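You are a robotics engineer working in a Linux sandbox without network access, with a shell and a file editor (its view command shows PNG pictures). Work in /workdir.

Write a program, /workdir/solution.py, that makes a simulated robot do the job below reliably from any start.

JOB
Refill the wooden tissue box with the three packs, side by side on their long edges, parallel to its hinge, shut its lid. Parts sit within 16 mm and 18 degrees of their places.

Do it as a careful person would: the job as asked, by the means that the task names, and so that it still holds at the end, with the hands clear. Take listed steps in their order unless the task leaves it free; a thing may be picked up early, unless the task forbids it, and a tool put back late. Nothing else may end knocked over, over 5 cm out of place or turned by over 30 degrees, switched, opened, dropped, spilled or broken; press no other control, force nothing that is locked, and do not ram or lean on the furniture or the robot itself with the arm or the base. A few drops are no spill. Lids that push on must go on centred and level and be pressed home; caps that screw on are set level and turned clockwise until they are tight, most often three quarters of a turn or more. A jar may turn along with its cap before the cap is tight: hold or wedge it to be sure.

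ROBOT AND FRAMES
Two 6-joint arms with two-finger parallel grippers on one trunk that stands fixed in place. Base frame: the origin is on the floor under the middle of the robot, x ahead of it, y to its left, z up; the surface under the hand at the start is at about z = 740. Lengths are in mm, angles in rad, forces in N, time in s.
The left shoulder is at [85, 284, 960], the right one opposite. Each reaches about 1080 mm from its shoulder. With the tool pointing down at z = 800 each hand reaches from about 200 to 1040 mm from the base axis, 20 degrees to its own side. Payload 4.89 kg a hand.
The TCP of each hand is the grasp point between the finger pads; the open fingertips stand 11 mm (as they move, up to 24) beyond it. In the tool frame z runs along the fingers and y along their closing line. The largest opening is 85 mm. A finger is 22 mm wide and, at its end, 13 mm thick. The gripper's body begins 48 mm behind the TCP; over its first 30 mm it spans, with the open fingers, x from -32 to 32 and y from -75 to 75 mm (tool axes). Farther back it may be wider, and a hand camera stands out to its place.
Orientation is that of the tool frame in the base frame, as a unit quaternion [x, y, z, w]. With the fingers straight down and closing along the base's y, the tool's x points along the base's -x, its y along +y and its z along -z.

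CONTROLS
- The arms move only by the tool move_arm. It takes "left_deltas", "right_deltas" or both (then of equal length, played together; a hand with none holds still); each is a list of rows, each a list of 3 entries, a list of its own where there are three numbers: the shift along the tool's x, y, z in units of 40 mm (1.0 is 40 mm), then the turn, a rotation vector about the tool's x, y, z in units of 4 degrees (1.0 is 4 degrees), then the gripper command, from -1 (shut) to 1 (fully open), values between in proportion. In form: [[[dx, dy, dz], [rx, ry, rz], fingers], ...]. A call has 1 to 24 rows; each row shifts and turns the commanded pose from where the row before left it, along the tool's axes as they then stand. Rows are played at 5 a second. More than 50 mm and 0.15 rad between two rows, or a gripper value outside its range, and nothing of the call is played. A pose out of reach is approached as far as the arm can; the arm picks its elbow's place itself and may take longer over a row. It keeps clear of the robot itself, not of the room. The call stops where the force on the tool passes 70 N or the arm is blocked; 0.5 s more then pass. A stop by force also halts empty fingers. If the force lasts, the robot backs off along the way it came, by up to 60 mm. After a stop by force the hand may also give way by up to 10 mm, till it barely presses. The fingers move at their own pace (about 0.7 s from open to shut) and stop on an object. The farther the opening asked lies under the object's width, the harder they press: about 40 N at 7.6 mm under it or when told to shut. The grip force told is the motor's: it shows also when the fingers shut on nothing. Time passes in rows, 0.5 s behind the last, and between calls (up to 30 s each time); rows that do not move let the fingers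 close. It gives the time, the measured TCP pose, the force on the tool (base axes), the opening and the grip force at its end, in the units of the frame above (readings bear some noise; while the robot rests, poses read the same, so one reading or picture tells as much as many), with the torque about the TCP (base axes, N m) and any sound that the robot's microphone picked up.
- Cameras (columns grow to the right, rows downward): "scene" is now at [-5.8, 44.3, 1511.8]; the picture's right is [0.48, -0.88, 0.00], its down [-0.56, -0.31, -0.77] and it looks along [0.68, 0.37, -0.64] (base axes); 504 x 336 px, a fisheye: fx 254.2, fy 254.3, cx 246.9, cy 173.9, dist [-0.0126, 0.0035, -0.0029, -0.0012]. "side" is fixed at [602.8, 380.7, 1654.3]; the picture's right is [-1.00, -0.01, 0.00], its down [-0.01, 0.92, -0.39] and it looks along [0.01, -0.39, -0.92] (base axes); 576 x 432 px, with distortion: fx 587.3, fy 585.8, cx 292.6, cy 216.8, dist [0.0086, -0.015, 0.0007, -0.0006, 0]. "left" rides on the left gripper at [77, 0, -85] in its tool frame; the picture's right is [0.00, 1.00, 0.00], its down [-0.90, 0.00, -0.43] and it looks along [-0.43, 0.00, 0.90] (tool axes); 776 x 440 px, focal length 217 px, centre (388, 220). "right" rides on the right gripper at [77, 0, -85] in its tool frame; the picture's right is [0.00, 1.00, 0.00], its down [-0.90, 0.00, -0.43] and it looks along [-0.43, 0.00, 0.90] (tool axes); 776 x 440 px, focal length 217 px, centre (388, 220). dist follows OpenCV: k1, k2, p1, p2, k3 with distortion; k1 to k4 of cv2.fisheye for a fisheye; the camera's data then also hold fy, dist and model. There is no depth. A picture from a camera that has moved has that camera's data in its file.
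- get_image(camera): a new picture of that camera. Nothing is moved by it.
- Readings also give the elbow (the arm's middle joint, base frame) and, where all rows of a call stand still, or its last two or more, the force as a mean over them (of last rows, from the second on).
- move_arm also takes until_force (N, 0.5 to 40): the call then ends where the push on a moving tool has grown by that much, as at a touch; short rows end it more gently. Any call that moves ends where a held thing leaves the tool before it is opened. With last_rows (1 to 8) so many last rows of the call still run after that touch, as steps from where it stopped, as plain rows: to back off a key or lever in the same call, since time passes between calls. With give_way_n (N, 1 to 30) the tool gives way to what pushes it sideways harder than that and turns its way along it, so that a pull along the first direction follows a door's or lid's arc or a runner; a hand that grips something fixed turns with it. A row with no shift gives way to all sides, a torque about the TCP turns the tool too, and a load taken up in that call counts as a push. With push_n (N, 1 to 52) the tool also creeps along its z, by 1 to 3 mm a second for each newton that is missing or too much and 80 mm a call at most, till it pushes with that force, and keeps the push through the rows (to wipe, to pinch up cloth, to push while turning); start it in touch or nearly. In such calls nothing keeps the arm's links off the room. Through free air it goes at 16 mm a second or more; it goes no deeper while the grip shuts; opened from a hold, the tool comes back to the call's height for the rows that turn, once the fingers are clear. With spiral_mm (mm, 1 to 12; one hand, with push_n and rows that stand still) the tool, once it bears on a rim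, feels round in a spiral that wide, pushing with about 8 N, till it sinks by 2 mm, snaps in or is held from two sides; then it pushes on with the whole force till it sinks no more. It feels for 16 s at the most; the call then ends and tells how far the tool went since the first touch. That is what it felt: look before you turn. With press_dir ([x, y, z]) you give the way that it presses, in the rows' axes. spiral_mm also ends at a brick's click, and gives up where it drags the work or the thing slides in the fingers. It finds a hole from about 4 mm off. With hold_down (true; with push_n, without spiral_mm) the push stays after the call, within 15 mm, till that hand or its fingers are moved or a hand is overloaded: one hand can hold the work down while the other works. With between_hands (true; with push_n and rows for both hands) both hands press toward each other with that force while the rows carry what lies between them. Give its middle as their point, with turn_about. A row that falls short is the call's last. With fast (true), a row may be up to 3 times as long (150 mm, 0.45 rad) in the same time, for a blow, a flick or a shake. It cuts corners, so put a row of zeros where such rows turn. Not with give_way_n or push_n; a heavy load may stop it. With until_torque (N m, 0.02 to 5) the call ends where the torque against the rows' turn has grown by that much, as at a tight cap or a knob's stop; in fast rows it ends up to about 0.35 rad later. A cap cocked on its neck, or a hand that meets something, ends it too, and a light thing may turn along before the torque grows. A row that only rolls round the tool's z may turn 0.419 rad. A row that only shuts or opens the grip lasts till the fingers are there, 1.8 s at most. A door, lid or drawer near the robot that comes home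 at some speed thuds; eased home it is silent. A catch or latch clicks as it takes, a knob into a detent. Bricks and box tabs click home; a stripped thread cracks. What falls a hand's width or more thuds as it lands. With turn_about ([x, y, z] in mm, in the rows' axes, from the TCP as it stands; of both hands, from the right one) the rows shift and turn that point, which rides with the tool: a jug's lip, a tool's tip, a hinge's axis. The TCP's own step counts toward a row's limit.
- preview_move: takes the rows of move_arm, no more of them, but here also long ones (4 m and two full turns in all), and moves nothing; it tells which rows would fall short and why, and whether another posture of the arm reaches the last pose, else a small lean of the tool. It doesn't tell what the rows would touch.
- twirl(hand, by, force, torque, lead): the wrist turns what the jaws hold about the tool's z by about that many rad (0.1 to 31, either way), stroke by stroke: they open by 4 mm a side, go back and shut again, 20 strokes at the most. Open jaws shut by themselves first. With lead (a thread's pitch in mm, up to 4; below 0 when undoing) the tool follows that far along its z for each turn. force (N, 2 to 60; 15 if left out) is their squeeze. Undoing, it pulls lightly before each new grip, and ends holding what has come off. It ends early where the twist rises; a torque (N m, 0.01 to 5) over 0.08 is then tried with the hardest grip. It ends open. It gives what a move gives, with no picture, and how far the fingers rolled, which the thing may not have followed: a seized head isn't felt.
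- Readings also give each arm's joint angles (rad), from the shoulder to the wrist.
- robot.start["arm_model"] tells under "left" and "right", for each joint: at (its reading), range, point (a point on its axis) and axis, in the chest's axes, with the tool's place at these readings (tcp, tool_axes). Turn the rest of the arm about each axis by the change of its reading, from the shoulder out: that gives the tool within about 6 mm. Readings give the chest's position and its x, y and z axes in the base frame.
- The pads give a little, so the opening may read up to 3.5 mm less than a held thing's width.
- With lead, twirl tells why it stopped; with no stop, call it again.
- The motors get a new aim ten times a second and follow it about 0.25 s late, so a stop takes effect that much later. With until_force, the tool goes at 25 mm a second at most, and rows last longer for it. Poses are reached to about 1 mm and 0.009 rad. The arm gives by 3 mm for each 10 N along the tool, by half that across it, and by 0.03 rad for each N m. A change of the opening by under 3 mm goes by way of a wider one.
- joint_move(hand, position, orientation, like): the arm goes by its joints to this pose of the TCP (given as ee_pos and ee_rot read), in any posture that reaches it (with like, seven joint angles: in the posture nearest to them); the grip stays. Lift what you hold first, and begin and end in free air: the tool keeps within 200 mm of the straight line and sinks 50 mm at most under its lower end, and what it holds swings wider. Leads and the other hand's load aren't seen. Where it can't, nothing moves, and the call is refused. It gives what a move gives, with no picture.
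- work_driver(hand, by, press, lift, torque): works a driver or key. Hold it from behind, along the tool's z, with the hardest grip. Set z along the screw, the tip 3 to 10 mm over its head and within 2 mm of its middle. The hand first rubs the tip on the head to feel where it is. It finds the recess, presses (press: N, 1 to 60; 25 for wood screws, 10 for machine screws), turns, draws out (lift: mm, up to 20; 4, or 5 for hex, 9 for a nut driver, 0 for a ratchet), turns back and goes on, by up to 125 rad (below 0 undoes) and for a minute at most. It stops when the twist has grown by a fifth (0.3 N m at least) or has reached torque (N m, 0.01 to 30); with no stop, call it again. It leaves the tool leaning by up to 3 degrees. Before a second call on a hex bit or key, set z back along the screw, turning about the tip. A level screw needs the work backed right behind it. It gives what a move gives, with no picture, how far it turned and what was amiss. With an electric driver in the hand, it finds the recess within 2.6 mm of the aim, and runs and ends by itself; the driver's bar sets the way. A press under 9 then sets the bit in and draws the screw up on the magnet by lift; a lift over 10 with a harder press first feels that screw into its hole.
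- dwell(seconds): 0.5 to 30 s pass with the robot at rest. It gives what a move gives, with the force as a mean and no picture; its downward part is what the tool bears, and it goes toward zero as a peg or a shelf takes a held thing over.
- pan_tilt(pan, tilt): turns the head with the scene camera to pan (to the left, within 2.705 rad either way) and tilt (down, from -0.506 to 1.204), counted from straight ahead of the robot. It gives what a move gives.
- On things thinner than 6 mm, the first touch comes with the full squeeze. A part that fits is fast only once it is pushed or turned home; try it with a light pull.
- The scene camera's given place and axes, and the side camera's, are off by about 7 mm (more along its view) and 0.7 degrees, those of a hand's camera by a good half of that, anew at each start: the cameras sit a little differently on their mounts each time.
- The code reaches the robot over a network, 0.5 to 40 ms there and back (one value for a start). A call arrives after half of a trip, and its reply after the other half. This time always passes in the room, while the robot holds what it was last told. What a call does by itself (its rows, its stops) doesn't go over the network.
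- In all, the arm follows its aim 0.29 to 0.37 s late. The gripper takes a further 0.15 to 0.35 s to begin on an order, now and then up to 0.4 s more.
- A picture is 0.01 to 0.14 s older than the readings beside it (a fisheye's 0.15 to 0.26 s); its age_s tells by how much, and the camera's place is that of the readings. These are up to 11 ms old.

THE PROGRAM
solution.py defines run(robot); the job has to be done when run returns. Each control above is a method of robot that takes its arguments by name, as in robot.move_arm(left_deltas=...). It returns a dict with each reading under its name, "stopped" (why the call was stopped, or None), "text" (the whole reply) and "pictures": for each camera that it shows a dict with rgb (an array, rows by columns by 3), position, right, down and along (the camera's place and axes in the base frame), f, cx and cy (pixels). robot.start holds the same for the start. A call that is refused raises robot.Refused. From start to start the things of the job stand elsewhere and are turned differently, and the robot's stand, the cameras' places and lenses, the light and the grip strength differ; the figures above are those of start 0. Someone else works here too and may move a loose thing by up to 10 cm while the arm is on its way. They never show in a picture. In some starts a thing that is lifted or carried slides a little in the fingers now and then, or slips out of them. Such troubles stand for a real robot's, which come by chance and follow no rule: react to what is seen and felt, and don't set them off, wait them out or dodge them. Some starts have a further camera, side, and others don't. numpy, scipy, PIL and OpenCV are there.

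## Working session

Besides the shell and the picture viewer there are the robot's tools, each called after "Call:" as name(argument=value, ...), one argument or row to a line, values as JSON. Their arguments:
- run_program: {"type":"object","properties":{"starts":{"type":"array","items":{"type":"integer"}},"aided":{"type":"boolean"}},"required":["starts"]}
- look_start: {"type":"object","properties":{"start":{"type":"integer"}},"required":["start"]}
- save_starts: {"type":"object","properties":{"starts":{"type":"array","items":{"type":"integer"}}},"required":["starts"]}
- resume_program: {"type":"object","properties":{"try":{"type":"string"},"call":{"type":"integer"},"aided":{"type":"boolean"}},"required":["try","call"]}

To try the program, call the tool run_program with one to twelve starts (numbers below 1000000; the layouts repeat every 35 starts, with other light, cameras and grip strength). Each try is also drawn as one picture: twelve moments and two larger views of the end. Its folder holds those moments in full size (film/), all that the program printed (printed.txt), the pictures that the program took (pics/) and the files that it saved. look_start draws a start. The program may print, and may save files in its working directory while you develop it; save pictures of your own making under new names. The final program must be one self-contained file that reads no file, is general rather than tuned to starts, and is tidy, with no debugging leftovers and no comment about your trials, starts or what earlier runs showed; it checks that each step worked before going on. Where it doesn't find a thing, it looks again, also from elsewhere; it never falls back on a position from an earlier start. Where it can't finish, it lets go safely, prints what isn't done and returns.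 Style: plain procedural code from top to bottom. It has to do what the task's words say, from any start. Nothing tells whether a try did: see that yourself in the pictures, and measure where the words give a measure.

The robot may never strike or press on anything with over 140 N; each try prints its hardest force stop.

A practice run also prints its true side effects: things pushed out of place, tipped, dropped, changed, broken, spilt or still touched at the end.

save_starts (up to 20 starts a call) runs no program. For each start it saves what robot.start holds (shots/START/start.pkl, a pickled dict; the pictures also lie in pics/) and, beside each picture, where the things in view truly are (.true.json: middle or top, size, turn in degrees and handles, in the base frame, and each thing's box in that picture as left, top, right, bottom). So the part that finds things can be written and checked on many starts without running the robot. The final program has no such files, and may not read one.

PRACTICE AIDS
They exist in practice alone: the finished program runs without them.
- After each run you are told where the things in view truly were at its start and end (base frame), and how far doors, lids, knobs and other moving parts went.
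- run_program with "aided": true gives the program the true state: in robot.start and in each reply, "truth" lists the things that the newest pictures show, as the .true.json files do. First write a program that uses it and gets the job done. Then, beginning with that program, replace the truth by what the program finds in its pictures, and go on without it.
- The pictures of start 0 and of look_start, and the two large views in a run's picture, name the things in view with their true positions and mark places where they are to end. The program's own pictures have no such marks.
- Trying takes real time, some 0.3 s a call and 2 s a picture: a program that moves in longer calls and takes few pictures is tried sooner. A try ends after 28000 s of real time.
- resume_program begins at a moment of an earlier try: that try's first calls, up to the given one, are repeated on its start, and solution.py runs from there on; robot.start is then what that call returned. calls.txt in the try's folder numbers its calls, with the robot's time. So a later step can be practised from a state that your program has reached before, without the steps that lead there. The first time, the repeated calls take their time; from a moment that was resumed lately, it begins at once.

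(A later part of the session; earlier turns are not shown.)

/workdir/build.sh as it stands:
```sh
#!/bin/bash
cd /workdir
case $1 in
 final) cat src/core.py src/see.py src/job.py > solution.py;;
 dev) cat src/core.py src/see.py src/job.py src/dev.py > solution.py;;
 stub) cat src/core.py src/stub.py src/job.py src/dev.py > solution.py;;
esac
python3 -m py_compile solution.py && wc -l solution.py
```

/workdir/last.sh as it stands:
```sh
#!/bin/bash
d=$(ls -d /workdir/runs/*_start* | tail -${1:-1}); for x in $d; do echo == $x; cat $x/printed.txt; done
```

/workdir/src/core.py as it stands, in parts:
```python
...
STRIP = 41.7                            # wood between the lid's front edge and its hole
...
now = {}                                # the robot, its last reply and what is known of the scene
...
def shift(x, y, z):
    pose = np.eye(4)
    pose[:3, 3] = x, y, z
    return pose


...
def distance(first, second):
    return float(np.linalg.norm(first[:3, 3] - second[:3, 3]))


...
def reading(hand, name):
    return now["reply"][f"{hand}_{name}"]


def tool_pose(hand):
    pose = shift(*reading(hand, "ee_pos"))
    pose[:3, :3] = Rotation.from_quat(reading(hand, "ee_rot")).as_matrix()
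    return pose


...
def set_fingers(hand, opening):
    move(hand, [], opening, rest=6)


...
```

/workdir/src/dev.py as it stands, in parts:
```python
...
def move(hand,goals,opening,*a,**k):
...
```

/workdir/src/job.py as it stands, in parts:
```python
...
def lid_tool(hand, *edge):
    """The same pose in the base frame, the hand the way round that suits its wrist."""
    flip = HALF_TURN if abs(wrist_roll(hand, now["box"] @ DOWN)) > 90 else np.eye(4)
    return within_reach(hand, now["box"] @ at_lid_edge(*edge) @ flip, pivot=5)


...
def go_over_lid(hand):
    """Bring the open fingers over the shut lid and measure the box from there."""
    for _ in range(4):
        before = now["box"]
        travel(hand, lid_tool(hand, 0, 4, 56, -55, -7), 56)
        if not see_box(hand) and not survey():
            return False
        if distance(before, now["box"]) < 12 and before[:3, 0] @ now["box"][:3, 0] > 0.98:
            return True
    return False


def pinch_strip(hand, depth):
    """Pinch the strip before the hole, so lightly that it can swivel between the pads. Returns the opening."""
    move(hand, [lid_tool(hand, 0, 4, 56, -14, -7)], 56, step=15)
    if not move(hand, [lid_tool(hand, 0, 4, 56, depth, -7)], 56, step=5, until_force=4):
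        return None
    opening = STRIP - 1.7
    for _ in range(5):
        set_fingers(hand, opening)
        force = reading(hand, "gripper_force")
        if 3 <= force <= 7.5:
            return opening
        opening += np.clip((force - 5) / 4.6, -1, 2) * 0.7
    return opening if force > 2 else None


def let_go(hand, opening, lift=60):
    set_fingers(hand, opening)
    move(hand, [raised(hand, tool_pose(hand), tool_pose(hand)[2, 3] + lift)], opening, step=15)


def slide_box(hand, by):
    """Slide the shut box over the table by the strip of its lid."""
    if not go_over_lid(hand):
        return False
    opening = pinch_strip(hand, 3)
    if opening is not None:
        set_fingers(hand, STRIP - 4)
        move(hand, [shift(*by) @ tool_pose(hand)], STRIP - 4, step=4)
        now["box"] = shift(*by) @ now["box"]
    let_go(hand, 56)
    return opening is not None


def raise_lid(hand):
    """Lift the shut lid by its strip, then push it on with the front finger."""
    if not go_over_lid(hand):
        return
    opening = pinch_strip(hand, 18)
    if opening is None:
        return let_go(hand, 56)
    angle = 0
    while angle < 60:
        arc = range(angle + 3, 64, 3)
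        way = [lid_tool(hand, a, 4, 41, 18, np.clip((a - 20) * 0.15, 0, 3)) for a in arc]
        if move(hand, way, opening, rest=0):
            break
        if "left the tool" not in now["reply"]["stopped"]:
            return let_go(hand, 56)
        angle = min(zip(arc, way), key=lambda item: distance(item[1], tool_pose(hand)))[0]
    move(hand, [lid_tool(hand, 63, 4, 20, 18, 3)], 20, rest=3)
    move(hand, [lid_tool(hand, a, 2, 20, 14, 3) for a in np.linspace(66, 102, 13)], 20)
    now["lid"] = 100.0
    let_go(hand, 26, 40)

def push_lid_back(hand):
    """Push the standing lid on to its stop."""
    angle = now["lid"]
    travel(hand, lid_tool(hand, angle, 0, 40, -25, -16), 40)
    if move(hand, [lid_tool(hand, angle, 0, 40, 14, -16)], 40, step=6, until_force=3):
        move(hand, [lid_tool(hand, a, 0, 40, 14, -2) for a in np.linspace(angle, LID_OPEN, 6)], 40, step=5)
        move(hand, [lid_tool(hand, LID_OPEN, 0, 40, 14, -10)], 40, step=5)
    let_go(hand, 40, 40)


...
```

```bash
cd /workdir; ./last.sh 2
```

```text
== /workdir/runs/014_start0
--- 4 10 2.5 3 [(40.64, 41.7, 4.4), (np.float64(40.86), 41.7, 4.4), (np.float64(41.07), 41.7, 5.0), (np.float64(41.36), 41.7, 4.0), (np.float64(41.53), 41.9, 0.0), (np.float64(41.27), 41.9, 0.1), (np.float64(41.02), 41.7, 1.4), (np.float64(40.91), 41.7, 2.2)]
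 | 6:8 z0 t0 g0.8 Fz-0.4 | 12:15 z0 t0 g0.9 Fz-0.5 | 18:21 z0 t0 g0.4 Fz0.2 | 24:25 z0 t0 g0.3 Fz0.5 | 30:31 z0 t0 g0.4 Fz0.0 | 36:36 z0 t0 g0.3 Fz0.2
--- 4 10 5 3 [(40.1, 41.6, 5.0)]
 | 6:7 z0 t0 g4.2 Fz-1.0 S | 12:14 z0 t0 g3.6 Fz-1.2 | 18:19 z0 t0 g3.5 Fz9.0 S | 24:27 z0 t0 g0.4 Fz0.2 | 30:32 z0 t0 g0.0 Fz0.0 | 36:37 z0 t0 g0.9 Fz0.5
--- 8 12 2.5 3 [(40.64, 42.0, 2.0)]
 | 6:-0 z0 t0 g4.7 Fz0.2 | 12:6 z0 t0 g3.8 Fz-0.8 | 18:13 z0 t0 g4.6 Fz-0.9 | 24:-0 z0 t0 g0.0 Fz0.4 S
--- 8 12 5 3 [(40.1, 42.2, 5.7)]
 | 6:8 z0 t0 g4.0 Fz-0.4 | 12:14 z0 t0 g4.4 Fz-0.9 | 18:20 z0 t0 g4.0 Fz-1.0 | 24:27 z0 t0 g2.3 Fz-0.5 | 30:32 z0 t0 g0.2 Fz1.3 S | 36:38 z0 t0 g0.8 Fz0.4
--- 8 12 7 3 [(39.66, 41.2, 4.6), (np.float64(39.41), 41.2, 4.2), (np.float64(39.12), 41.2, 6.9)]
 | 6:8 z0 t0 g6.9 Fz-1.4 | 12:14 z4 t4 g6.9 Fz-1.7 | 18:21 z10 t10 g7.7 Fz-1.6
--- 8 18 2.5 3 [(40.64, 41.6, 2.8)]
 | 6:6 z0 t0 g1.4 Fz-0.6 S | 12:14 z0 t0 g1.3 Fz-0.3 | 18:21 z0 t0 g0.8 Fz-0.0 | 24:26 z0 t0 g0.7 Fz0.2 | 30:31 z0 t0 g0.7 Fz0.2 | 36:35 z0 t0 g0.1 Fz0.3
--- 8 18 5 3 [(40.1, 41.5, 4.3)]
 | 6:6 z0 t0 g3.9 Fz-0.6 S | 12:14 z0 t0 g3.9 Fz-1.2 | 18:20 z0 t0 g3.5 Fz-0.9 | 24:27 z0 t0 g1.8 Fz-0.1 | 30:32 z0 t0 g0.6 Fz0.3 | 36:37 z0 t0 g0.1 Fz0.4
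--- 8 12 5 1 [(40.1, 41.5, 5.6)]
 | 6:7 z0 t0 g4.4 Fz-0.3 | 12:9 z0 t0 g4.0 Fz9.0 S | 18:19 z0 t0 g4.8 Fz-0.9 | 24:26 z0 t0 g2.6 Fz-0.5 | 30:32 z0 t0 g0.0 Fz0.7 S | 36:37 z0 t0 g0.4 Fz0.3
--- 12 18 3 3 [(40.53, 41.3, 1.3), (np.float64(40.36), 41.3, 1.7), (np.float64(40.23), 41.3, 1.9), (np.float64(40.12), 41.3, 1.6), (np.float64(39.98), 41.3, 1.5), (np.float64(39.82), 41.3, 1.6), (np.float64(39.68), 41.3, 1.7), (np.float64(39.55), 41.3, 6.3)]
 | 6:8 z6 t5 g6.2 Fz-1.8
--- 12 18 6 3 [(39.88, 41.1, 6.0)]
 | 6:4 z3 t3 g5.5 Fz-1.8 | 12:13 z13 t13 g5.7 Fz-2.1
--- 8 12 1.2 3 [(40.92, 41.5, 2.9), (np.float64(41.12), 41.5, 2.7), (np.float64(41.29), 41.5, 2.8), (np.float64(41.48), 41.5, 2.8), (np.float64(41.66), 41.5, 2.9), (np.float64(41.86), 42.4, 0.1), (np.float64(41.75), 42.4, 0.1), (np.float64(41.64), 42.4, 0.0)]
 | 6:-0 z0 t0 g0.0 Fz-0.1 | 12:-0 z0 t0 g0.0 Fz0.1
== /workdir/runs/014_start4
--- 4 10 2.5 3 [(40.64, 41.9, 3.4), (np.float64(40.75), 41.9, 3.8), (np.float64(40.9), 41.9, 4.0), (np.float64(41.07), 41.9, 3.4), (np.float64(41.18), 41.9, 4.3), (np.float64(41.39), 41.9, 4.0), (np.float64(41.56), 42.2, 0.1), (np.float64(41.31), 42.2, 0.0)]
 | 6:2 z0 t0 g0.5 Fz-0.3 | 12:6 z0 t0 g0.3 Fz-0.4 | 18:-0 z0 t0 g0.1 Fz0.2
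--- 4 10 5 3 [(40.1, 41.6, 4.6)]
 | 6:6 z0 t0 g4.3 Fz-0.9 | 12:14 z0 t0 g4.5 Fz-0.8 | 18:20 z0 t0 g2.6 Fz-0.5 | 24:26 z0 t0 g1.2 Fz0.1 S | 30:32 z0 t0 g0.4 Fz-0.1 | 36:36 z0 t0 g0.0 Fz0.8
--- 8 12 2.5 3 [(40.64, 41.9, 2.6)]
 | 6:9 z0 t0 g1.5 Fz-0.1 | 12:15 z0 t0 g2.3 Fz-0.1 | 18:21 z0 t0 g1.2 Fz-0.0 | 24:27 z0 t0 g0.0 Fz0.2 | 30:31 z0 t0 g0.4 Fz0.2 | 36:36 z0 t0 g0.4 Fz0.4
--- 8 12 5 3 [(40.1, 41.7, 3.5), (np.float64(39.94), 41.7, 4.0), (np.float64(39.85), 41.7, 4.0), (np.float64(39.75), 41.7, 4.3)]
 | 6:10 z0 t0 g2.8 Fz-0.8 | 12:15 z0 t0 g3.6 Fz-0.2 | 18:21 z0 t0 g4.0 Fz-0.3 S | 24:27 z0 t0 g1.5 Fz0.1 | 30:33 z0 t0 g0.2 Fz0.1 | 36:38 z0 t0 g0.1 Fz0.1
--- 8 12 7 3 [(39.66, 41.4, 8.8), (np.float64(39.87), 41.4, 8.8), (np.float64(40.07), 41.3, 8.9), (np.float64(40.29), 42.1, 4.0), (np.float64(39.98), 41.1, 3.8), (np.float64(39.64), 41.1, 6.4)]
 | 6:9 z0 t0 g5.4 Fz-1.6 | 12:14 z2 t2 g6.5 Fz-1.8 | 18:20 z5 t4 g6.7 Fz-1.3
--- 8 18 2.5 3 [(40.64, 41.3, 0.6), (np.float64(40.44), 41.3, 1.0), (np.float64(40.29), 41.3, 1.1), (np.float64(40.15), 41.3, 0.9), (np.float64(39.99), 41.3, 1.1), (np.float64(39.85), 41.3, 1.7), (np.float64(39.77), 41.3, 1.0), (np.float64(39.62), 41.3, 7.3)]
 | 6:0 z0 t0 g5.2 Fz-0.1 | 12:6 z0 t0 g4.2 Fz-0.7 | 18:12 z0 t0 g4.7 Fz-1.1 | 24:18 z0 t0 g4.4 Fz-1.0 | 30:24 z0 t0 g2.2 Fz0.8 | 36:-0 z0 t0 g0.1 Fz9.0 S
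--- 8 18 5 3 [(40.1, 41.4, 5.3)]
 | 6:6 z0 t0 g4.2 Fz-0.7 | 12:10 z0 t0 g4.1 Fz9.0 S | 18:19 z0 t0 g3.7 Fz-0.6 | 24:25 z0 t0 g1.7 Fz-0.0 | 30:28 z0 t0 g1.7 Fz9.0 S | 36:36 z0 t0 g0.3 Fz0.1
--- 8 12 5 1 [(40.1, 41.5, 3.0), (np.float64(39.89), 41.5, 3.7), (np.float64(39.76), 41.5, 3.9), (np.float64(39.65), 41.5, 6.6), (np.float64(39.84), 41.5, 6.4), (np.float64(40.0), 41.5, 6.7), (np.float64(40.19), 41.5, 6.2), (np.float64(40.34), 41.5, 6.6)]
 | 6:0 z0 t0 g4.6 Fz-0.5 | 12:6 z0 t0 g4.5 Fz-0.7 | 18:13 z0 t0 g5.3 Fz-1.6 | 24:-0 z0 t0 g0.1 Fz9.0 S
--- 12 18 3 3 [(40.53, 45.0, 17.1), (np.float64(41.04), 45.0, 17.0), (np.float64(41.55), 45.0, 14.6), (np.float64(42.06), 45.0, 12.2), (np.float64(42.57), 45.0, 7.9), (np.float64(43.09), 45.0, 7.8), (np.float64(43.6), 44.7, 4.7), (np.float64(43.79), 44.7, 4.6)]
 | 6:-0 z0 t0 g0.0 Fz9.0 S | 12:1 z0 t0 g0.4 Fz-0.3
--- 12 18 6 3 [(39.88, 45.0, 17.5), (np.float64(40.39), 45.0, 17.2), (np.float64(40.9), 45.0, 17.1), (np.float64(41.41), 44.5, 11.6), (np.float64(41.92), 44.5, 8.3), (np.float64(42.18), 44.5, 8.0), (np.float64(42.41), 44.5, 8.5), (np.float64(42.69), 44.5, 8.6)]
 | 6:-0 z0 t0 g0.1 Fz0.1 | 12:-0 z0 t0 g0.0 Fz-0.2
--- 8 12 1.2 3 [(40.92, 41.4, 0.7)]
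 | 6:9 z0 t0 g0.5 Fz-0.1 | 12:14 z0 t0 g1.2 Fz-0.2 | 18:22 z0 t0 g0.2 Fz-0.1 | 24:25 z0 t0 g0.5 Fz0.0 | 30:30 z0 t0 g0.3 Fz0.5 | 36:34 z0 t0 g0.7 Fz0.5
```

```bash
cd /workdir
python3 - <<'E'
import re
s=open('src/job.py').read()
a=s.index('def pinch_strip');b=s.index('def let_go')
s=s[:a]+'''def straddle_strip(hand, depth):
    """One finger goes before the lid, the other into its hole."""
    move(hand, [lid_tool(hand, 0, 8, 56, -14, -7)], 56, step=15)
    return move(hand, [lid_tool(hand, 0, 8, 56, depth, -7)], 56, step=5, until_force=4)


def pinch_lightly(hand):
    """Hold the strip so lightly that it swivels between the pads and the box stays down. Returns the opening."""
    opening = STRIP - 1.15
    for _ in range(12):
        set_fingers(hand, opening)
        move(hand, [], opening, rest=4)
        force = reading(hand, "gripper_force")
        if 1.5 <= force <= 4.3:
            return opening
        opening += np.clip((force - 3) / 9, -0.3, 0.6)
        set_fingers(hand, 50)
    return None


'''+s[b:]
s=s.replace("lid_tool(hand, 0, 4, 56, -55, -7)","lid_tool(hand, 0, 8, 56, -55, -7)")
a=s.index('def slide_box');b=s.index('def push_lid_back')
s=s[:a]+'''def slide_box(hand, by):
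    """Slide the shut box over the table by the strip of its lid."""
    if go_over_lid(hand) and straddle_strip(hand, -1):
        move(hand, [shift(*by) @ tool_pose(hand)], STRIP + 1, step=3)
        now["box"] = shift(*by) @ now["box"]
    let_go(hand, 56)


def on_lid_arc(hand, angle):
    return lid_tool(hand, angle, 8, 41, 14, np.clip((angle - 20) * 0.15, 0, 3))


def raise_lid(hand):
    """Lift the shut lid by its strip, then push it on with the front finger."""
    opening = pinch_lightly(hand) if go_over_lid(hand) and straddle_strip(hand, 14) else None
    if opening is None:
        return let_go(hand, 56)
    for start, end in ((0, 12), (12, 36), (36, 63)):
        way = [on_lid_arc(hand, angle) for angle in range(start + 3, end + 1, 3)]
        while way and not move(hand, way, opening, rest=0):
            way = way[1 + int(np.argmin([distance(pose, tool_pose(hand)) for pose in way])):]
        now["reply"] = now["robot"].dwell(seconds=1)
        if not -1.45 < reading(hand, "mean force")[2] < 3:
            move(hand, [on_lid_arc(hand, angle) for angle in range(end - 3, -1, -3)], opening)
            return let_go(hand, 56)
    move(hand, [lid_tool(hand, 63, 8, 20, 14, 3)], 20, rest=3)
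    move(hand, [lid_tool(hand, a, (102 - a) / 5, 20, 14, 1) for a in range(66, 103, 3)], 20)
    now["lid"] = 100.0
    let_go(hand, 26, 40)


'''+s[b:]
open('src/job.py','w').write(s)
E
./build.sh stub
```

```text
613 solution.py
```

Call:
run_program(
  starts=[0],
  aided=true,
)

```text
start 0: the program ran to its end; ended at 220 s after 125 calls; force stops 0; side effects: none; picture: runs/015_start0/film.png
truly, at the start (base frame, mm): wooden tissue box middle [707.0, -25.0, 786.0], turned -32.0 degrees; tissue pack middle [607.0, 205.0, 776.0], turned 100.0 degrees; tissue pack middle [768.0, 177.0, 780.0], turned -85.0 degrees; tissue pack middle [834.0, 184.0, 780.0], turned -85.0 degrees; tissue box lid middle [704.0, -29.0, 829.0], turned to -0.0 degrees (shut 0.0, open 104.0); red checked tea towel middle [740.0, 538.0, 759.0]; yellow dish cloth middle [796.0, -414.0, 762.0]; blue stock tray middle [768.0, 177.0, 748.0], turned -85.0 degrees; bamboo linen crate middle [800.0, -440.0, 765.0], turned -90.0 degrees
truly, at the end (base frame, mm): wooden tissue box middle [711.0, -13.0, 786.0], turned -31.0 degrees; tissue pack middle [732.0, 22.0, 781.0], turned -31.0 degrees; tissue pack middle [711.0, -14.0, 781.0], turned 149.0 degrees; tissue pack middle [690.0, -49.0, 781.0], turned 149.0 degrees; red checked tea towel middle [740.0, 538.0, 759.0]; yellow dish cloth middle [796.0, -414.0, 762.0]; bamboo linen crate middle [800.0, -440.0, 765.0], turned -90.0 degrees
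truly, parts that move: tissue box lid turns from 0 (shut) to 104 (open) degrees: -0 at the start, -0 to 104 on the way, -0 at the end
    [ 521  517 1031] e0.0 o85.1/0.1 F0.9 box[706.0, -22.0, 786.0] -31 t0 lid 104.0 in(-0,41,781,0,t0) in(0,-0,781,0,t0) in(-0,-42,781,0,t0)  
 180.3 r survey                   [ 686  -53 1031] e0.7 o85.2/0.0 F0.4 box[706.0, -22.0, 786.0] -31 t0 lid 104.0 in(-0,41,781,0,t0) in(0,-0,781,0,t0) in(-0,-42,781,0,t0)  
 183.8 l survey.travel            [ 780  230 1030] e0.6 o85.1/0.1 F1.1 box[706.0, -22.0, 786.0] -31 t0 lid 104.0 in(-0,41,781,0,t0) in(0,-0,781,0,t0) in(-0,-42,781,0,t0)  
 186.8 r survey.travel            [ 781 -151 1029] e2.0 o85.2/0.1 F0.6 box[706.0, -22.0, 786.0] -31 t0 lid 104.0 in(-0,41,781,0,t0) in(0,-0,781,0,t0) in(-0,-42,781,0,t0)  
 190.2 l park.travel              [ 521  520 1029] e1.4 o85.1/0.1 F1.0 box[706.0, -22.0, 786.0] -31 t0 lid 104.0 in(-0,41,781,0,t0) in(0,-0,781,0,t0) in(-0,-42,781,0,t0)  
 194.1 r lower_lid.travel         [746  47 990] e1.6 o26.0/0.0 F0.5 box[706.0, -22.0, 786.0] -31 t0 lid 104.0 in(-0,41,781,0,t0) in(0,-0,781,0,t0) in(-0,-42,781,0,t0)  
 196.8 r lower_lid                [748  46 949] e0.9 o26.0/0.1 F0.5 box[706.0, -22.0, 786.0] -31 t0 lid 104.0 in(-0,41,781,0,t0) in(0,-0,781,0,t0) in(-0,-42,781,0,t0)  
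 200.2 r lower_lid                [720   3 946] e1.2 o26.0/0.1 F0.3 box[706.0, -22.0, 786.0] -31 t0 lid 82.2 in(-0,41,781,0,t0) in(0,-0,781,0,t0) in(-0,-42,781,0,t0)  
 201.6 r lower_lid                [721   2 937] e1.6 o55.9/0.1 F0.8 box[706.0, -22.0, 786.0] -31 t0 lid 81.6 in(-0,41,781,0,t0) in(0,-0,781,0,t0) in(-0,-42,781,0,t0)  
 208.7 r lower_lid                [692 -44 843] e1.2 o55.9/0.9 F0.2 box[711.0, -13.0, 786.0] -31 t0 lid -0.0 in(-0,41,781,0,t0) in(1,-1,781,0,t0) in(1,-42,781,0,t0)  
 210.3 r lower_lid                [690 -48 844] e0.9 o55.9/0.1 F0.9 box[711.0, -13.0, 786.0] -31 t0 lid -0.0 in(-0,41,781,0,t0) in(1,-1,781,0,t0) in(1,-42,781,0,t0)  
 212.1 r let_go.set_fingers       [690 -48 844] e0.0 o55.9/0.0 F1.3 box[711.0, -13.0, 786.0] -31 t0 lid -0.0 in(-0,41,781,0,t0) in(1,-1,781,0,t0) in(1,-42,781,0,t0)  
 214.1 r lower_lid.let_go         [690 -49 903] e1.2 o55.9/0.2 F0.7 box[711.0, -13.0, 786.0] -31 t0 lid -0.0 in(-0,41,781,0,t0) in(1,-1,781,0,t0) in(1,-42,781,0,t0)  
 215.9 r inspect_box.travel       [676 -70 975] e2.2 o59.9/0.0 F0.7 box[711.0, -13.0, 786.0] -31 t0 lid -0.0 in(-0,41,781,0,t0) in(1,-1,781,0,t0) in(1,-42,781,0,t0)  
 220.2 r park.travel              [ 518 -521 1028] e2.8 o84.9/0.0 F0.7 box[711.0, -13.0, 786.0] -31 t0 in(-0,41,781,0,t0) in(1,-1,781,0,t0) in(1,-42,781,0,t0)
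```

```bash
cd /workdir; ./last.sh 1 | sed 's/ p([^)]*)//g; s/\.0,/,/g;s/STOP stopped in/STOP/' | cut -c1-190
```

```text
== /workdir/runs/015_start0
   1.3 l survey                   [ 597  382 1082] e0.0 o85.1/0.0 F0.4 box[707, -25, 786.0] -32 t0 lid -0.0  
   2.5 r survey                   [ 593 -184 1034] e0.0 o84.8/0.1 F0.3 box[707, -25, 786.0] -32 t0 lid -0.0  
   5.3 l survey.travel            [ 780  233 1029] e3.1 o85.1/0.0 F1.0 box[707, -25, 786.0] -32 t0 lid -0.0  
   7.8 r survey.travel            [ 781 -149 1030] e1.2 o84.8/0.0 F0.8 box[707, -25, 786.0] -32 t0 lid -0.0  
  11.3 l park.travel              [ 522  516 1031] e3.9 o85.1/0.1 F1.0 box[707, -25, 786.0] -32 t0 lid -0.0  
  15.5 r go_over_lid.travel       [690 -53 898] e1.8 o56.2/0.0 F0.8 box[707, -25, 786.0] -32 t0 lid -0.0  
  17.1 r straddle_strip           [685 -59 855] e2.5 o56.2/0.0 F0.5 box[707, -25, 786.0] -32 t0 lid -0.0  
  19.4 r straddle_strip           [686 -60 827] e1.4 o56.2/0.0 F1.2 box[707, -25, 786.0] -32 t0 lid -0.0  
  22.0 r pinch_lightly.set_fingers [686 -60 827] e0.0 o41.6/4.0 F1.0 box[708, -23, 786.0] -32 t0 lid -0.0  
  23.4 r pinch_lightly            [686 -60 827] e0.0 o41.6/4.1 F1.0 box[708, -23, 786.0] -32 t0 lid -0.0  
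  24.8 r raise_lid                [686 -60 856] e1.0 o41.3/3.0 F0.5 box[705, -26, 786.0] -31 t0 lid 14.8  
  28.5 r raise_lid                [697 -40 900] e1.3 o40.7/0.6 F0.8 box[705, -23, 786.0] -31 t0 lid 39.0  
  32.5 r raise_lid                [718  -8 934] e1.9 o40.7/1.0 F0.8 box[705, -22, 786.0] -31 t0 lid 63.8  
  35.4 r raise_lid                [713 -15 939] e0.9 o20.5/0.2 F0.7 box[706, -22, 786.0] -31 t0 lid 63.9  
  39.0 r raise_lid                [750  46 954] e1.6 o20.5/0.0 F0.2 box[706, -22, 786.0] -31 t0 lid 104.0  
  41.2 r let_go.set_fingers       [750  46 954] e0.0 o26.4/0.1 F0.6 box[706, -22, 786.0] -31 t0 lid 104.0  
  42.8 r raise_lid.let_go         [750  46 993] e1.3 o26.4/0.0 F1.0 box[706, -22, 786.0] -31 t0 lid 104.0  
  45.5 r inspect_box.travel       [676 -77 975] e2.3 o60.5/0.1 F0.6 box[706, -22, 786.0] -31 t0 lid 104.0  
  51.7 r pick.travel              [611 210 885] e5.9 o60.5/0.0 F0.4 box[706, -22, 786.0] -31 t0 lid 104.0  
  53.3 r pick                     [606 204 850] e2.5 o60.5/0.0 F1.0 box[706, -22, 786.0] -31 t0 lid 104.0  
  55.7 r pick                     [608 204 821] e1.8 o60.5/0.1 F0.5 box[706, -22, 786.0] -31 t0 lid 104.0  
  58.1 r pick.set_fingers         [608 204 821] e0.0 o32.0/31.1 F1.2 box[706, -22, 786.0] -31 t0 lid 104.0  
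  60.2 r pick                     [610 204 913] e2.8 o32.0/30.3 F0.5 box[706, -22, 786.0] -31 t0 lid 104.0  
   load [-0.6  0.4 44.1] was [-1.   1.1 45. ]
  66.9 r stow.travel              [694 -39 933] e2.1 o32.0/31.4 F0.8 box[706, -22, 786.0] -31 t0 lid 104.0 in(-1,-20,888,0,t0)  
   load [-0.6  0.5 44.9] was [-0.6  0.  44.1]
  68.4 r stow                     [695 -38 921] e0.8 o32.0/31.1 F0.8 box[706, -22, 786.0] -31 t0 lid 104.0 in(-0,-19,877,0,t0)  
  71.0 r stow                     [696 -36 883] e1.5 o32.0/31.3 F0.7 box[706, -22, 786.0] -31 t0 lid 104.0 in(-1,-18,839,0,t0)  
  72.9 r stow                     [701 -32 853] e1.1 o32.0/31.5 F0.6 box[706, -22, 786.0] -31 t0 lid 104.0 in(1,-2,810,0,t13)  
  75.1 r stow                     [699 -32 833] e1.0 o32.0/31.4 F1.1 box[706, -22, 786.0] -31 t0 lid 104.0 in(-1,-3,789,0,t12)  
  77.5 r let_go.set_fingers       [699 -32 833] e0.0 o42.0/0.1 F0.8 box[706, -22, 786.0] -31 t0 lid 104.0 in(-1,1,783,0,t7)  
  79.5 r stow.let_go              [698 -32 903] e0.5 o42.0/0.2 F1.4 box[706, -22, 786.0] -31 t0 lid 104.0 in(-0,4,781,0,t0)  
  81.5 r inspect_box.travel       [675 -72 974] e1.2 o60.1/0.0 F0.8 box[706, -22, 786.0] -31 t0 lid 104.0 in(-0,4,781,0,t0)  
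  88.3 r pick.travel              [761 176 888] e1.3 o60.1/0.0 F0.8 box[706, -22, 786.0] -31 t0 lid 104.0 in(-0,4,781,0,t0)  
  90.0 r pick                     [765 176 854] e1.2 o60.1/0.0 F0.4 box[706, -22, 786.0] -31 t0 lid 104.0 in(-0,4,781,0,t0)  
  92.4 r pick                     [767 178 821] e1.6 o60.1/0.1 F1.0 box[706, -22, 786.0] -31 t0 lid 104.0 in(-0,4,781,0,t0)  
  94.8 r pick.set_fingers         [766 178 822] e0.0 o33.7/38.9 F2.8 box[706, -22, 786.0] -31 t0 lid 104.0 in(-0,4,781,0,t0)  
  96.8 r pick                     [767 178 917] e0.9 o33.7/38.7 F1.3 box[706, -22, 786.0] -31 t0 lid 104.0 in(-0,4,781,0,t0)  
   load [ 0.4  2.5 41. ] was [ 1.3  2.8 41.5]
 104.0 r stow.travel              [689 -53 929] e1.2 o33.4/38.8 F1.2 box[706, -22, 786.0] -31 t0 lid 104.0 in(-0,4,781,0,t0) in(1,-33,888,1,t5)  
   load [ 0.3  1.9 41.3] was [ 0.4  0.  41. ]
 105.5 r stow                     [688 -51 917] e0.9 o33.4/38.6 F0.6 box[706, -22, 786.0] -31 t0 lid 104.0 in(-0,4,781,0,t0) in(-1,-31,876,0,t5)  
 109.3 r stow                     [688 -52 851] e0.6 o33.4/37.7 F0.9 box[706, -22, 786.0] -31 t0 lid 104.0 in(-0,4,781,0,t0) in(-2,-32,810,0,t5)  
 112.3 r stow                     [702 -30 840] e1.4 o33.4/38.2 F0.7 box[706, -22, 786.0] -31 t0 lid 104.0 in(-0,41,781,0,t0) in(-1,1,800,0,t14)  
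 114.4 r let_go.set_fingers       [703 -29 840] e0.0 o41.6/0.1 F0.6 box[706, -22, 786.0] -31 t0 lid 104.0 in(-0,41,781,0,t0) in(1,-1,781,0,t0)  
 116.4 r stow.let_go              [703 -29 909] e0.6 o42.1/0.1 F1.0 box[706, -22, 786.0] -31 t0 lid 104.0 in(-0,41,781,0,t0) in(1,-1,781,0,t0)  
 118.4 r inspect_box.travel       [675 -71 976] e1.6 o60.3/0.0 F0.5 box[706, -22, 786.0] -31 t0 lid 104.0 in(-0,41,781,0,t0) in(1,-1,781,0,t0)  
 125.3 r pick.travel              [813 176 880] e1.4 o60.3/0.1 F0.9 box[706, -22, 786.0] -31 t0 lid 104.0 in(-0,41,781,0,t0) in(1,-1,781,0,t0)  
 127.1 r pick                     [823 179 851] e0.6 o60.3/0.0 F0.5 box[706, -22, 786.0] -31 t0 lid 104.0 in(-0,41,781,0,t0) in(1,-1,781,0,t0)  
 129.5 r pick                     [834 183 821] e1.6 o60.3/0.0 F1.0 box[706, -22, 786.0] -31 t0 lid 104.0 in(-0,41,781,0,t0) in(1,-1,781,0,t0)  
 131.9 r pick.set_fingers         [834 183 822] e0.0 o36.9/40.1 F1.5 box[706, -22, 786.0] -31 t0 lid 104.0 in(-0,41,781,0,t0) in(1,-1,781,0,t0)  
 133.9 r pick                     [833 184 915] e1.0 o34.9/35.6 F1.2 box[706, -22, 786.0] -31 t0 lid 104.0 in(-0,41,781,0,t0) in(1,-1,781,0,t0)  
   load [ 4.   6.  41.9] was [ 3.7 12.4 39.6]
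 142.0 r stow.travel              [691 -55 930] e4.4 o34.9/35.4 F0.9 box[706, -22, 786.0] -31 t0 lid 104.0 in(-0,41,781,0,t0) in(1,-1,781,0,t0) in(5,-31,887,1,t12)  
   load [ 3.7  5.2 42.3] was [ 4.   0.  41.9]
 143.4 r stow                     [685 -54 919] e1.2 o34.9/35.2 F1.2 box[706, -22, 786.0] -31 t0 lid 104.0 in(-0,41,781,0,t0) in(1,-1,781,0,t0) in(-1,-32,877,1,t13)  
 145.4 r stow                     [684 -54 894] e42.5 o34.9/34.3 F2.3 box[706, -22, 786.0] -31 t0 lid 104.0 in(-0,41,781,0,t0) in(1,-1,781,0,t0) in(-2,-32,852,1,t13) STOP row 7 (right hand):
 147.0 r stow                     [684 -53 931] e1.7 o34.9/34.6 F0.5 box[706, -22, 786.0] -31 t0 lid 104.0 in(-0,41,781,0,t0) in(1,-1,781,0,t0) in(-2,-33,888,1,t13)  
 148.6 r stow.travel              [686 -53 931] e0.7 o34.9/34.4 F0.8 box[706, -22, 786.0] -31 t0 lid 104.0 in(-0,41,781,0,t0) in(1,-1,781,0,t0) in(0,-31,888,1,t13)  
   load [ 3.3  5.8 43. ] was [ 3.7  0.  42.3]
 150.1 r stow                     [686 -53 920] e0.3 o34.9/34.7 F0.9 box[706, -22, 786.0] -31 t0 lid 104.0 in(-0,41,781,0,t0) in(1,-1,781,0,t0) in(-1,-32,877,1,t12)  
 152.1 r stow                     [686 -54 895] e43.3 o34.9/34.5 F1.5 box[706, -22, 786.0] -31 t0 lid 104.0 in(-0,41,781,0,t0) in(0,-0,782,0,t0) in(1,-32,852,1,t12) STOP row 7 (right hand): 
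 153.7 r stow                     [686 -54 932] e0.5 o34.9/34.7 F0.8 box[706, -22, 786.0] -31 t0 lid 104.0 in(-0,41,781,0,t0) in(0,-0,781,0,t0) in(1,-32,889,1,t12)  
 155.3 r stow.travel              [686 -53 932] e0.2 o34.9/34.1 F0.4 box[706, -22, 786.0] -31 t0 lid 104.0 in(-0,41,781,0,t0) in(0,-0,781,0,t0) in(-1,-32,889,1,t12)  
   load [ 3.5  5.1 42.6] was [ 3.3  0.  43. ]
 156.8 r stow                     [687 -53 918] e1.0 o34.9/34.7 F0.8 box[706, -22, 786.0] -31 t0 lid 104.0 in(-0,41,781,0,t0) in(0,-0,781,0,t0) in(0,-31,876,1,t12)  
 158.7 r stow                     [686 -53 895] e43.9 o34.7/34.5 F0.9 box[706, -22, 786.0] -31 t0 lid 104.0 in(-0,41,781,0,t0) in(0,-0,781,0,t0) in(0,-31,852,1,t12) STOP row 7 (right hand): 
 160.3 r stow                     [688 -53 931] e1.5 o34.7/34.6 F0.4 box[706, -22, 786.0] -31 t0 lid 104.0 in(-0,41,781,0,t0) in(0,-0,781,0,t0) in(1,-30,888,1,t12)  
 161.9 r stow.travel              [686 -54 931] e0.4 o34.7/34.4 F1.2 box[706, -22, 786.0] -31 t0 lid 104.0 in(-0,41,781,0,t0) in(0,-0,781,0,t0) in(-1,-32,888,1,t12)  
   load [ 4.2  5.5 42.9] was [ 3.5  0.  42.6]
 163.4 r stow                     [686 -54 920] e1.0 o34.7/34.5 F0.8 box[706, -22, 786.0] -31 t0 lid 104.0 in(-0,41,781,0,t0) in(0,-0,781,0,t0) in(-1,-32,877,1,t12)  
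 165.4 r stow                     [686 -53 895] e43.4 o34.7/34.8 F1.3 box[706, -22, 786.0] -31 t0 lid 104.0 in(-0,41,781,0,t0) in(0,-0,781,0,t0) in(0,-31,852,1,t12) STOP row 7 (right hand): 
 167.0 r stow                     [686 -53 931] e0.9 o34.7/34.3 F1.2 box[706, -22, 786.0] -31 t0 lid 104.0 in(-0,41,781,0,t0) in(0,-0,781,0,t0) in(-1,-32,888,1,t11)  
 168.6 r stow.travel              [686 -54 932] e0.9 o34.7/34.0 F1.4 box[706, -22, 786.0] -31 t0 lid 104.0 in(-0,41,781,0,t0) in(0,-0,781,0,t0) in(1,-32,889,1,t12)  
   load [ 3.3  5.6 42.9] was [ 4.2  0.  42.9]
 170.1 r stow                     [686 -52 920] e1.2 o34.7/34.2 F0.6 box[706, -22, 786.0] -31 t0 lid 104.0 in(-0,41,781,0,t0) in(0,-0,781,0,t0) in(-0,-31,877,1,t12)  
 172.1 r stow                     [686 -54 895] e43.5 o34.7/33.9 F2.0 box[706, -22, 786.0] -31 t0 lid 104.0 in(-0,41,781,0,t0) in(0,-0,781,0,t0) in(0,-31,852,1,t12) STOP row 7 (right hand): 
 173.7 r stow                     [687 -54 932] e0.3 o34.7/34.2 F0.7 box[706, -22, 786.0] -31 t0 lid 104.0 in(-0,41,781,0,t0) in(0,-0,781,0,t0) in(0,-31,889,1,t12)  
 175.9 r let_go.set_fingers       [687 -54 932] e0.0 o60.2/0.1 F0.5 box[706, -22, 786.0] -31 t0 lid 104.0 in(-0,41,781,0,t0) in(0,-0,781,0,t0) in(-0,-42,781,0,t0)  thud
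 177.9 r refill.let_go            [687 -53 992] e0.4 o60.2/0.0 F0.5 box[706, -22, 786.0] -31 t0 lid 104.0 in(-0,41,781,0,t0) in(0,-0,781,0,t0) in(-0,-42,781,0,t0)  
 179.1 l survey                   [ 521  517 1031] e0.0 o85.1/0.1 F0.9 box[706, -22, 786.0] -31 t0 lid 104.0 in(-0,41,781,0,t0) in(0,-0,781,0,t0) in(-0,-42,781,0,t0)  
 180.3 r survey                   [ 686  -53 1031] e0.7 o85.2/0.0 F0.4 box[706, -22, 786.0] -31 t0 lid 104.0 in(-0,41,781,0,t0) in(0,-0,781,0,t0) in(-0,-42,781,0,t0)  
 183.8 l survey.travel            [ 780  230 1030] e0.6 o85.1/0.1 F1.1 box[706, -22, 786.0] -31 t0 lid 104.0 in(-0,41,781,0,t0) in(0,-0,781,0,t0) in(-0,-42,781,0,t0)  
 186.8 r survey.travel            [ 781 -151 1029] e2.0 o85.2/0.1 F0.6 box[706, -22, 786.0] -31 t0 lid 104.0 in(-0,41,781,0,t0) in(0,-0,781,0,t0) in(-0,-42,781,0,t0)  
 190.2 l park.travel              [ 521  520 1029] e1.4 o85.1/0.1 F1.0 box[706, -22, 786.0] -31 t0 lid 104.0 in(-0,41,781,0,t0) in(0,-0,781,0,t0) in(-0,-42,781,0,t0)  
 194.1 r lower_lid.travel         [746  47 990] e1.6 o26.0/0.0 F0.5 box[706, -22, 786.0] -31 t0 lid 104.0 in(-0,41,781,0,t0) in(0,-0,781,0,t0) in(-0,-42,781,0,t0)  
 196.8 r lower_lid                [748  46 949] e0.9 o26.0/0.1 F0.5 box[706, -22, 786.0] -31 t0 lid 104.0 in(-0,41,781,0,t0) in(0,-0,781,0,t0) in(-0,-42,781,0,t0)  
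 200.2 r lower_lid                [720   3 946] e1.2 o26.0/0.1 F0.3 box[706, -22, 786.0] -31 t0 lid 82.2 in(-0,41,781,0,t0) in(0,-0,781,0,t0) in(-0,-42,781,0,t0)  
 201.6 r lower_lid                [721   2 937] e1.6 o55.9/0.1 F0.8 box[706, -22, 786.0] -31 t0 lid 81.6 in(-0,41,781,0,t0) in(0,-0,781,0,t0) in(-0,-42,781,0,t0)  
 208.7 r lower_lid                [692 -44 843] e1.2 o55.9/0.9 F0.2 box[711, -13, 786.0] -31 t0 lid -0.0 in(-0,41,781,0,t0) in(1,-1,781,0,t0) in(1,-42,781,0,t0)  
 210.3 r lower_lid                [690 -48 844] e0.9 o55.9/0.1 F0.9 box[711, -13, 786.0] -31 t0 lid -0.0 in(-0,41,781,0,t0) in(1,-1,781,0,t0) in(1,-42,781,0,t0)  
 212.1 r let_go.set_fingers       [690 -48 844] e0.0 o55.9/0.0 F1.3 box[711, -13, 786.0] -31 t0 lid -0.0 in(-0,41,781,0,t0) in(1,-1,781,0,t0) in(1,-42,781,0,t0)  
 214.1 r lower_lid.let_go         [690 -49 903] e1.2 o55.9/0.2 F0.7 box[711, -13, 786.0] -31 t0 lid -0.0 in(-0,41,781,0,t0) in(1,-1,781,0,t0) in(1,-42,781,0,t0)  
 215.9 r inspect_box.travel       [676 -70 975] e2.2 o59.9/0.0 F0.7 box[711, -13, 786.0] -31 t0 lid -0.0 in(-0,41,781,0,t0) in(1,-1,781,0,t0) in(1,-42,781,0,t0)  
 220.2 r park.travel              [ 518 -521 1028] e2.8 o84.9/0.0 F0.7 box[711, -13, 786.0] -31 t0 in(-0,41,781,0,t0) in(1,-1,781,0,t0) in(1,-42,781,0,t0)  
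```

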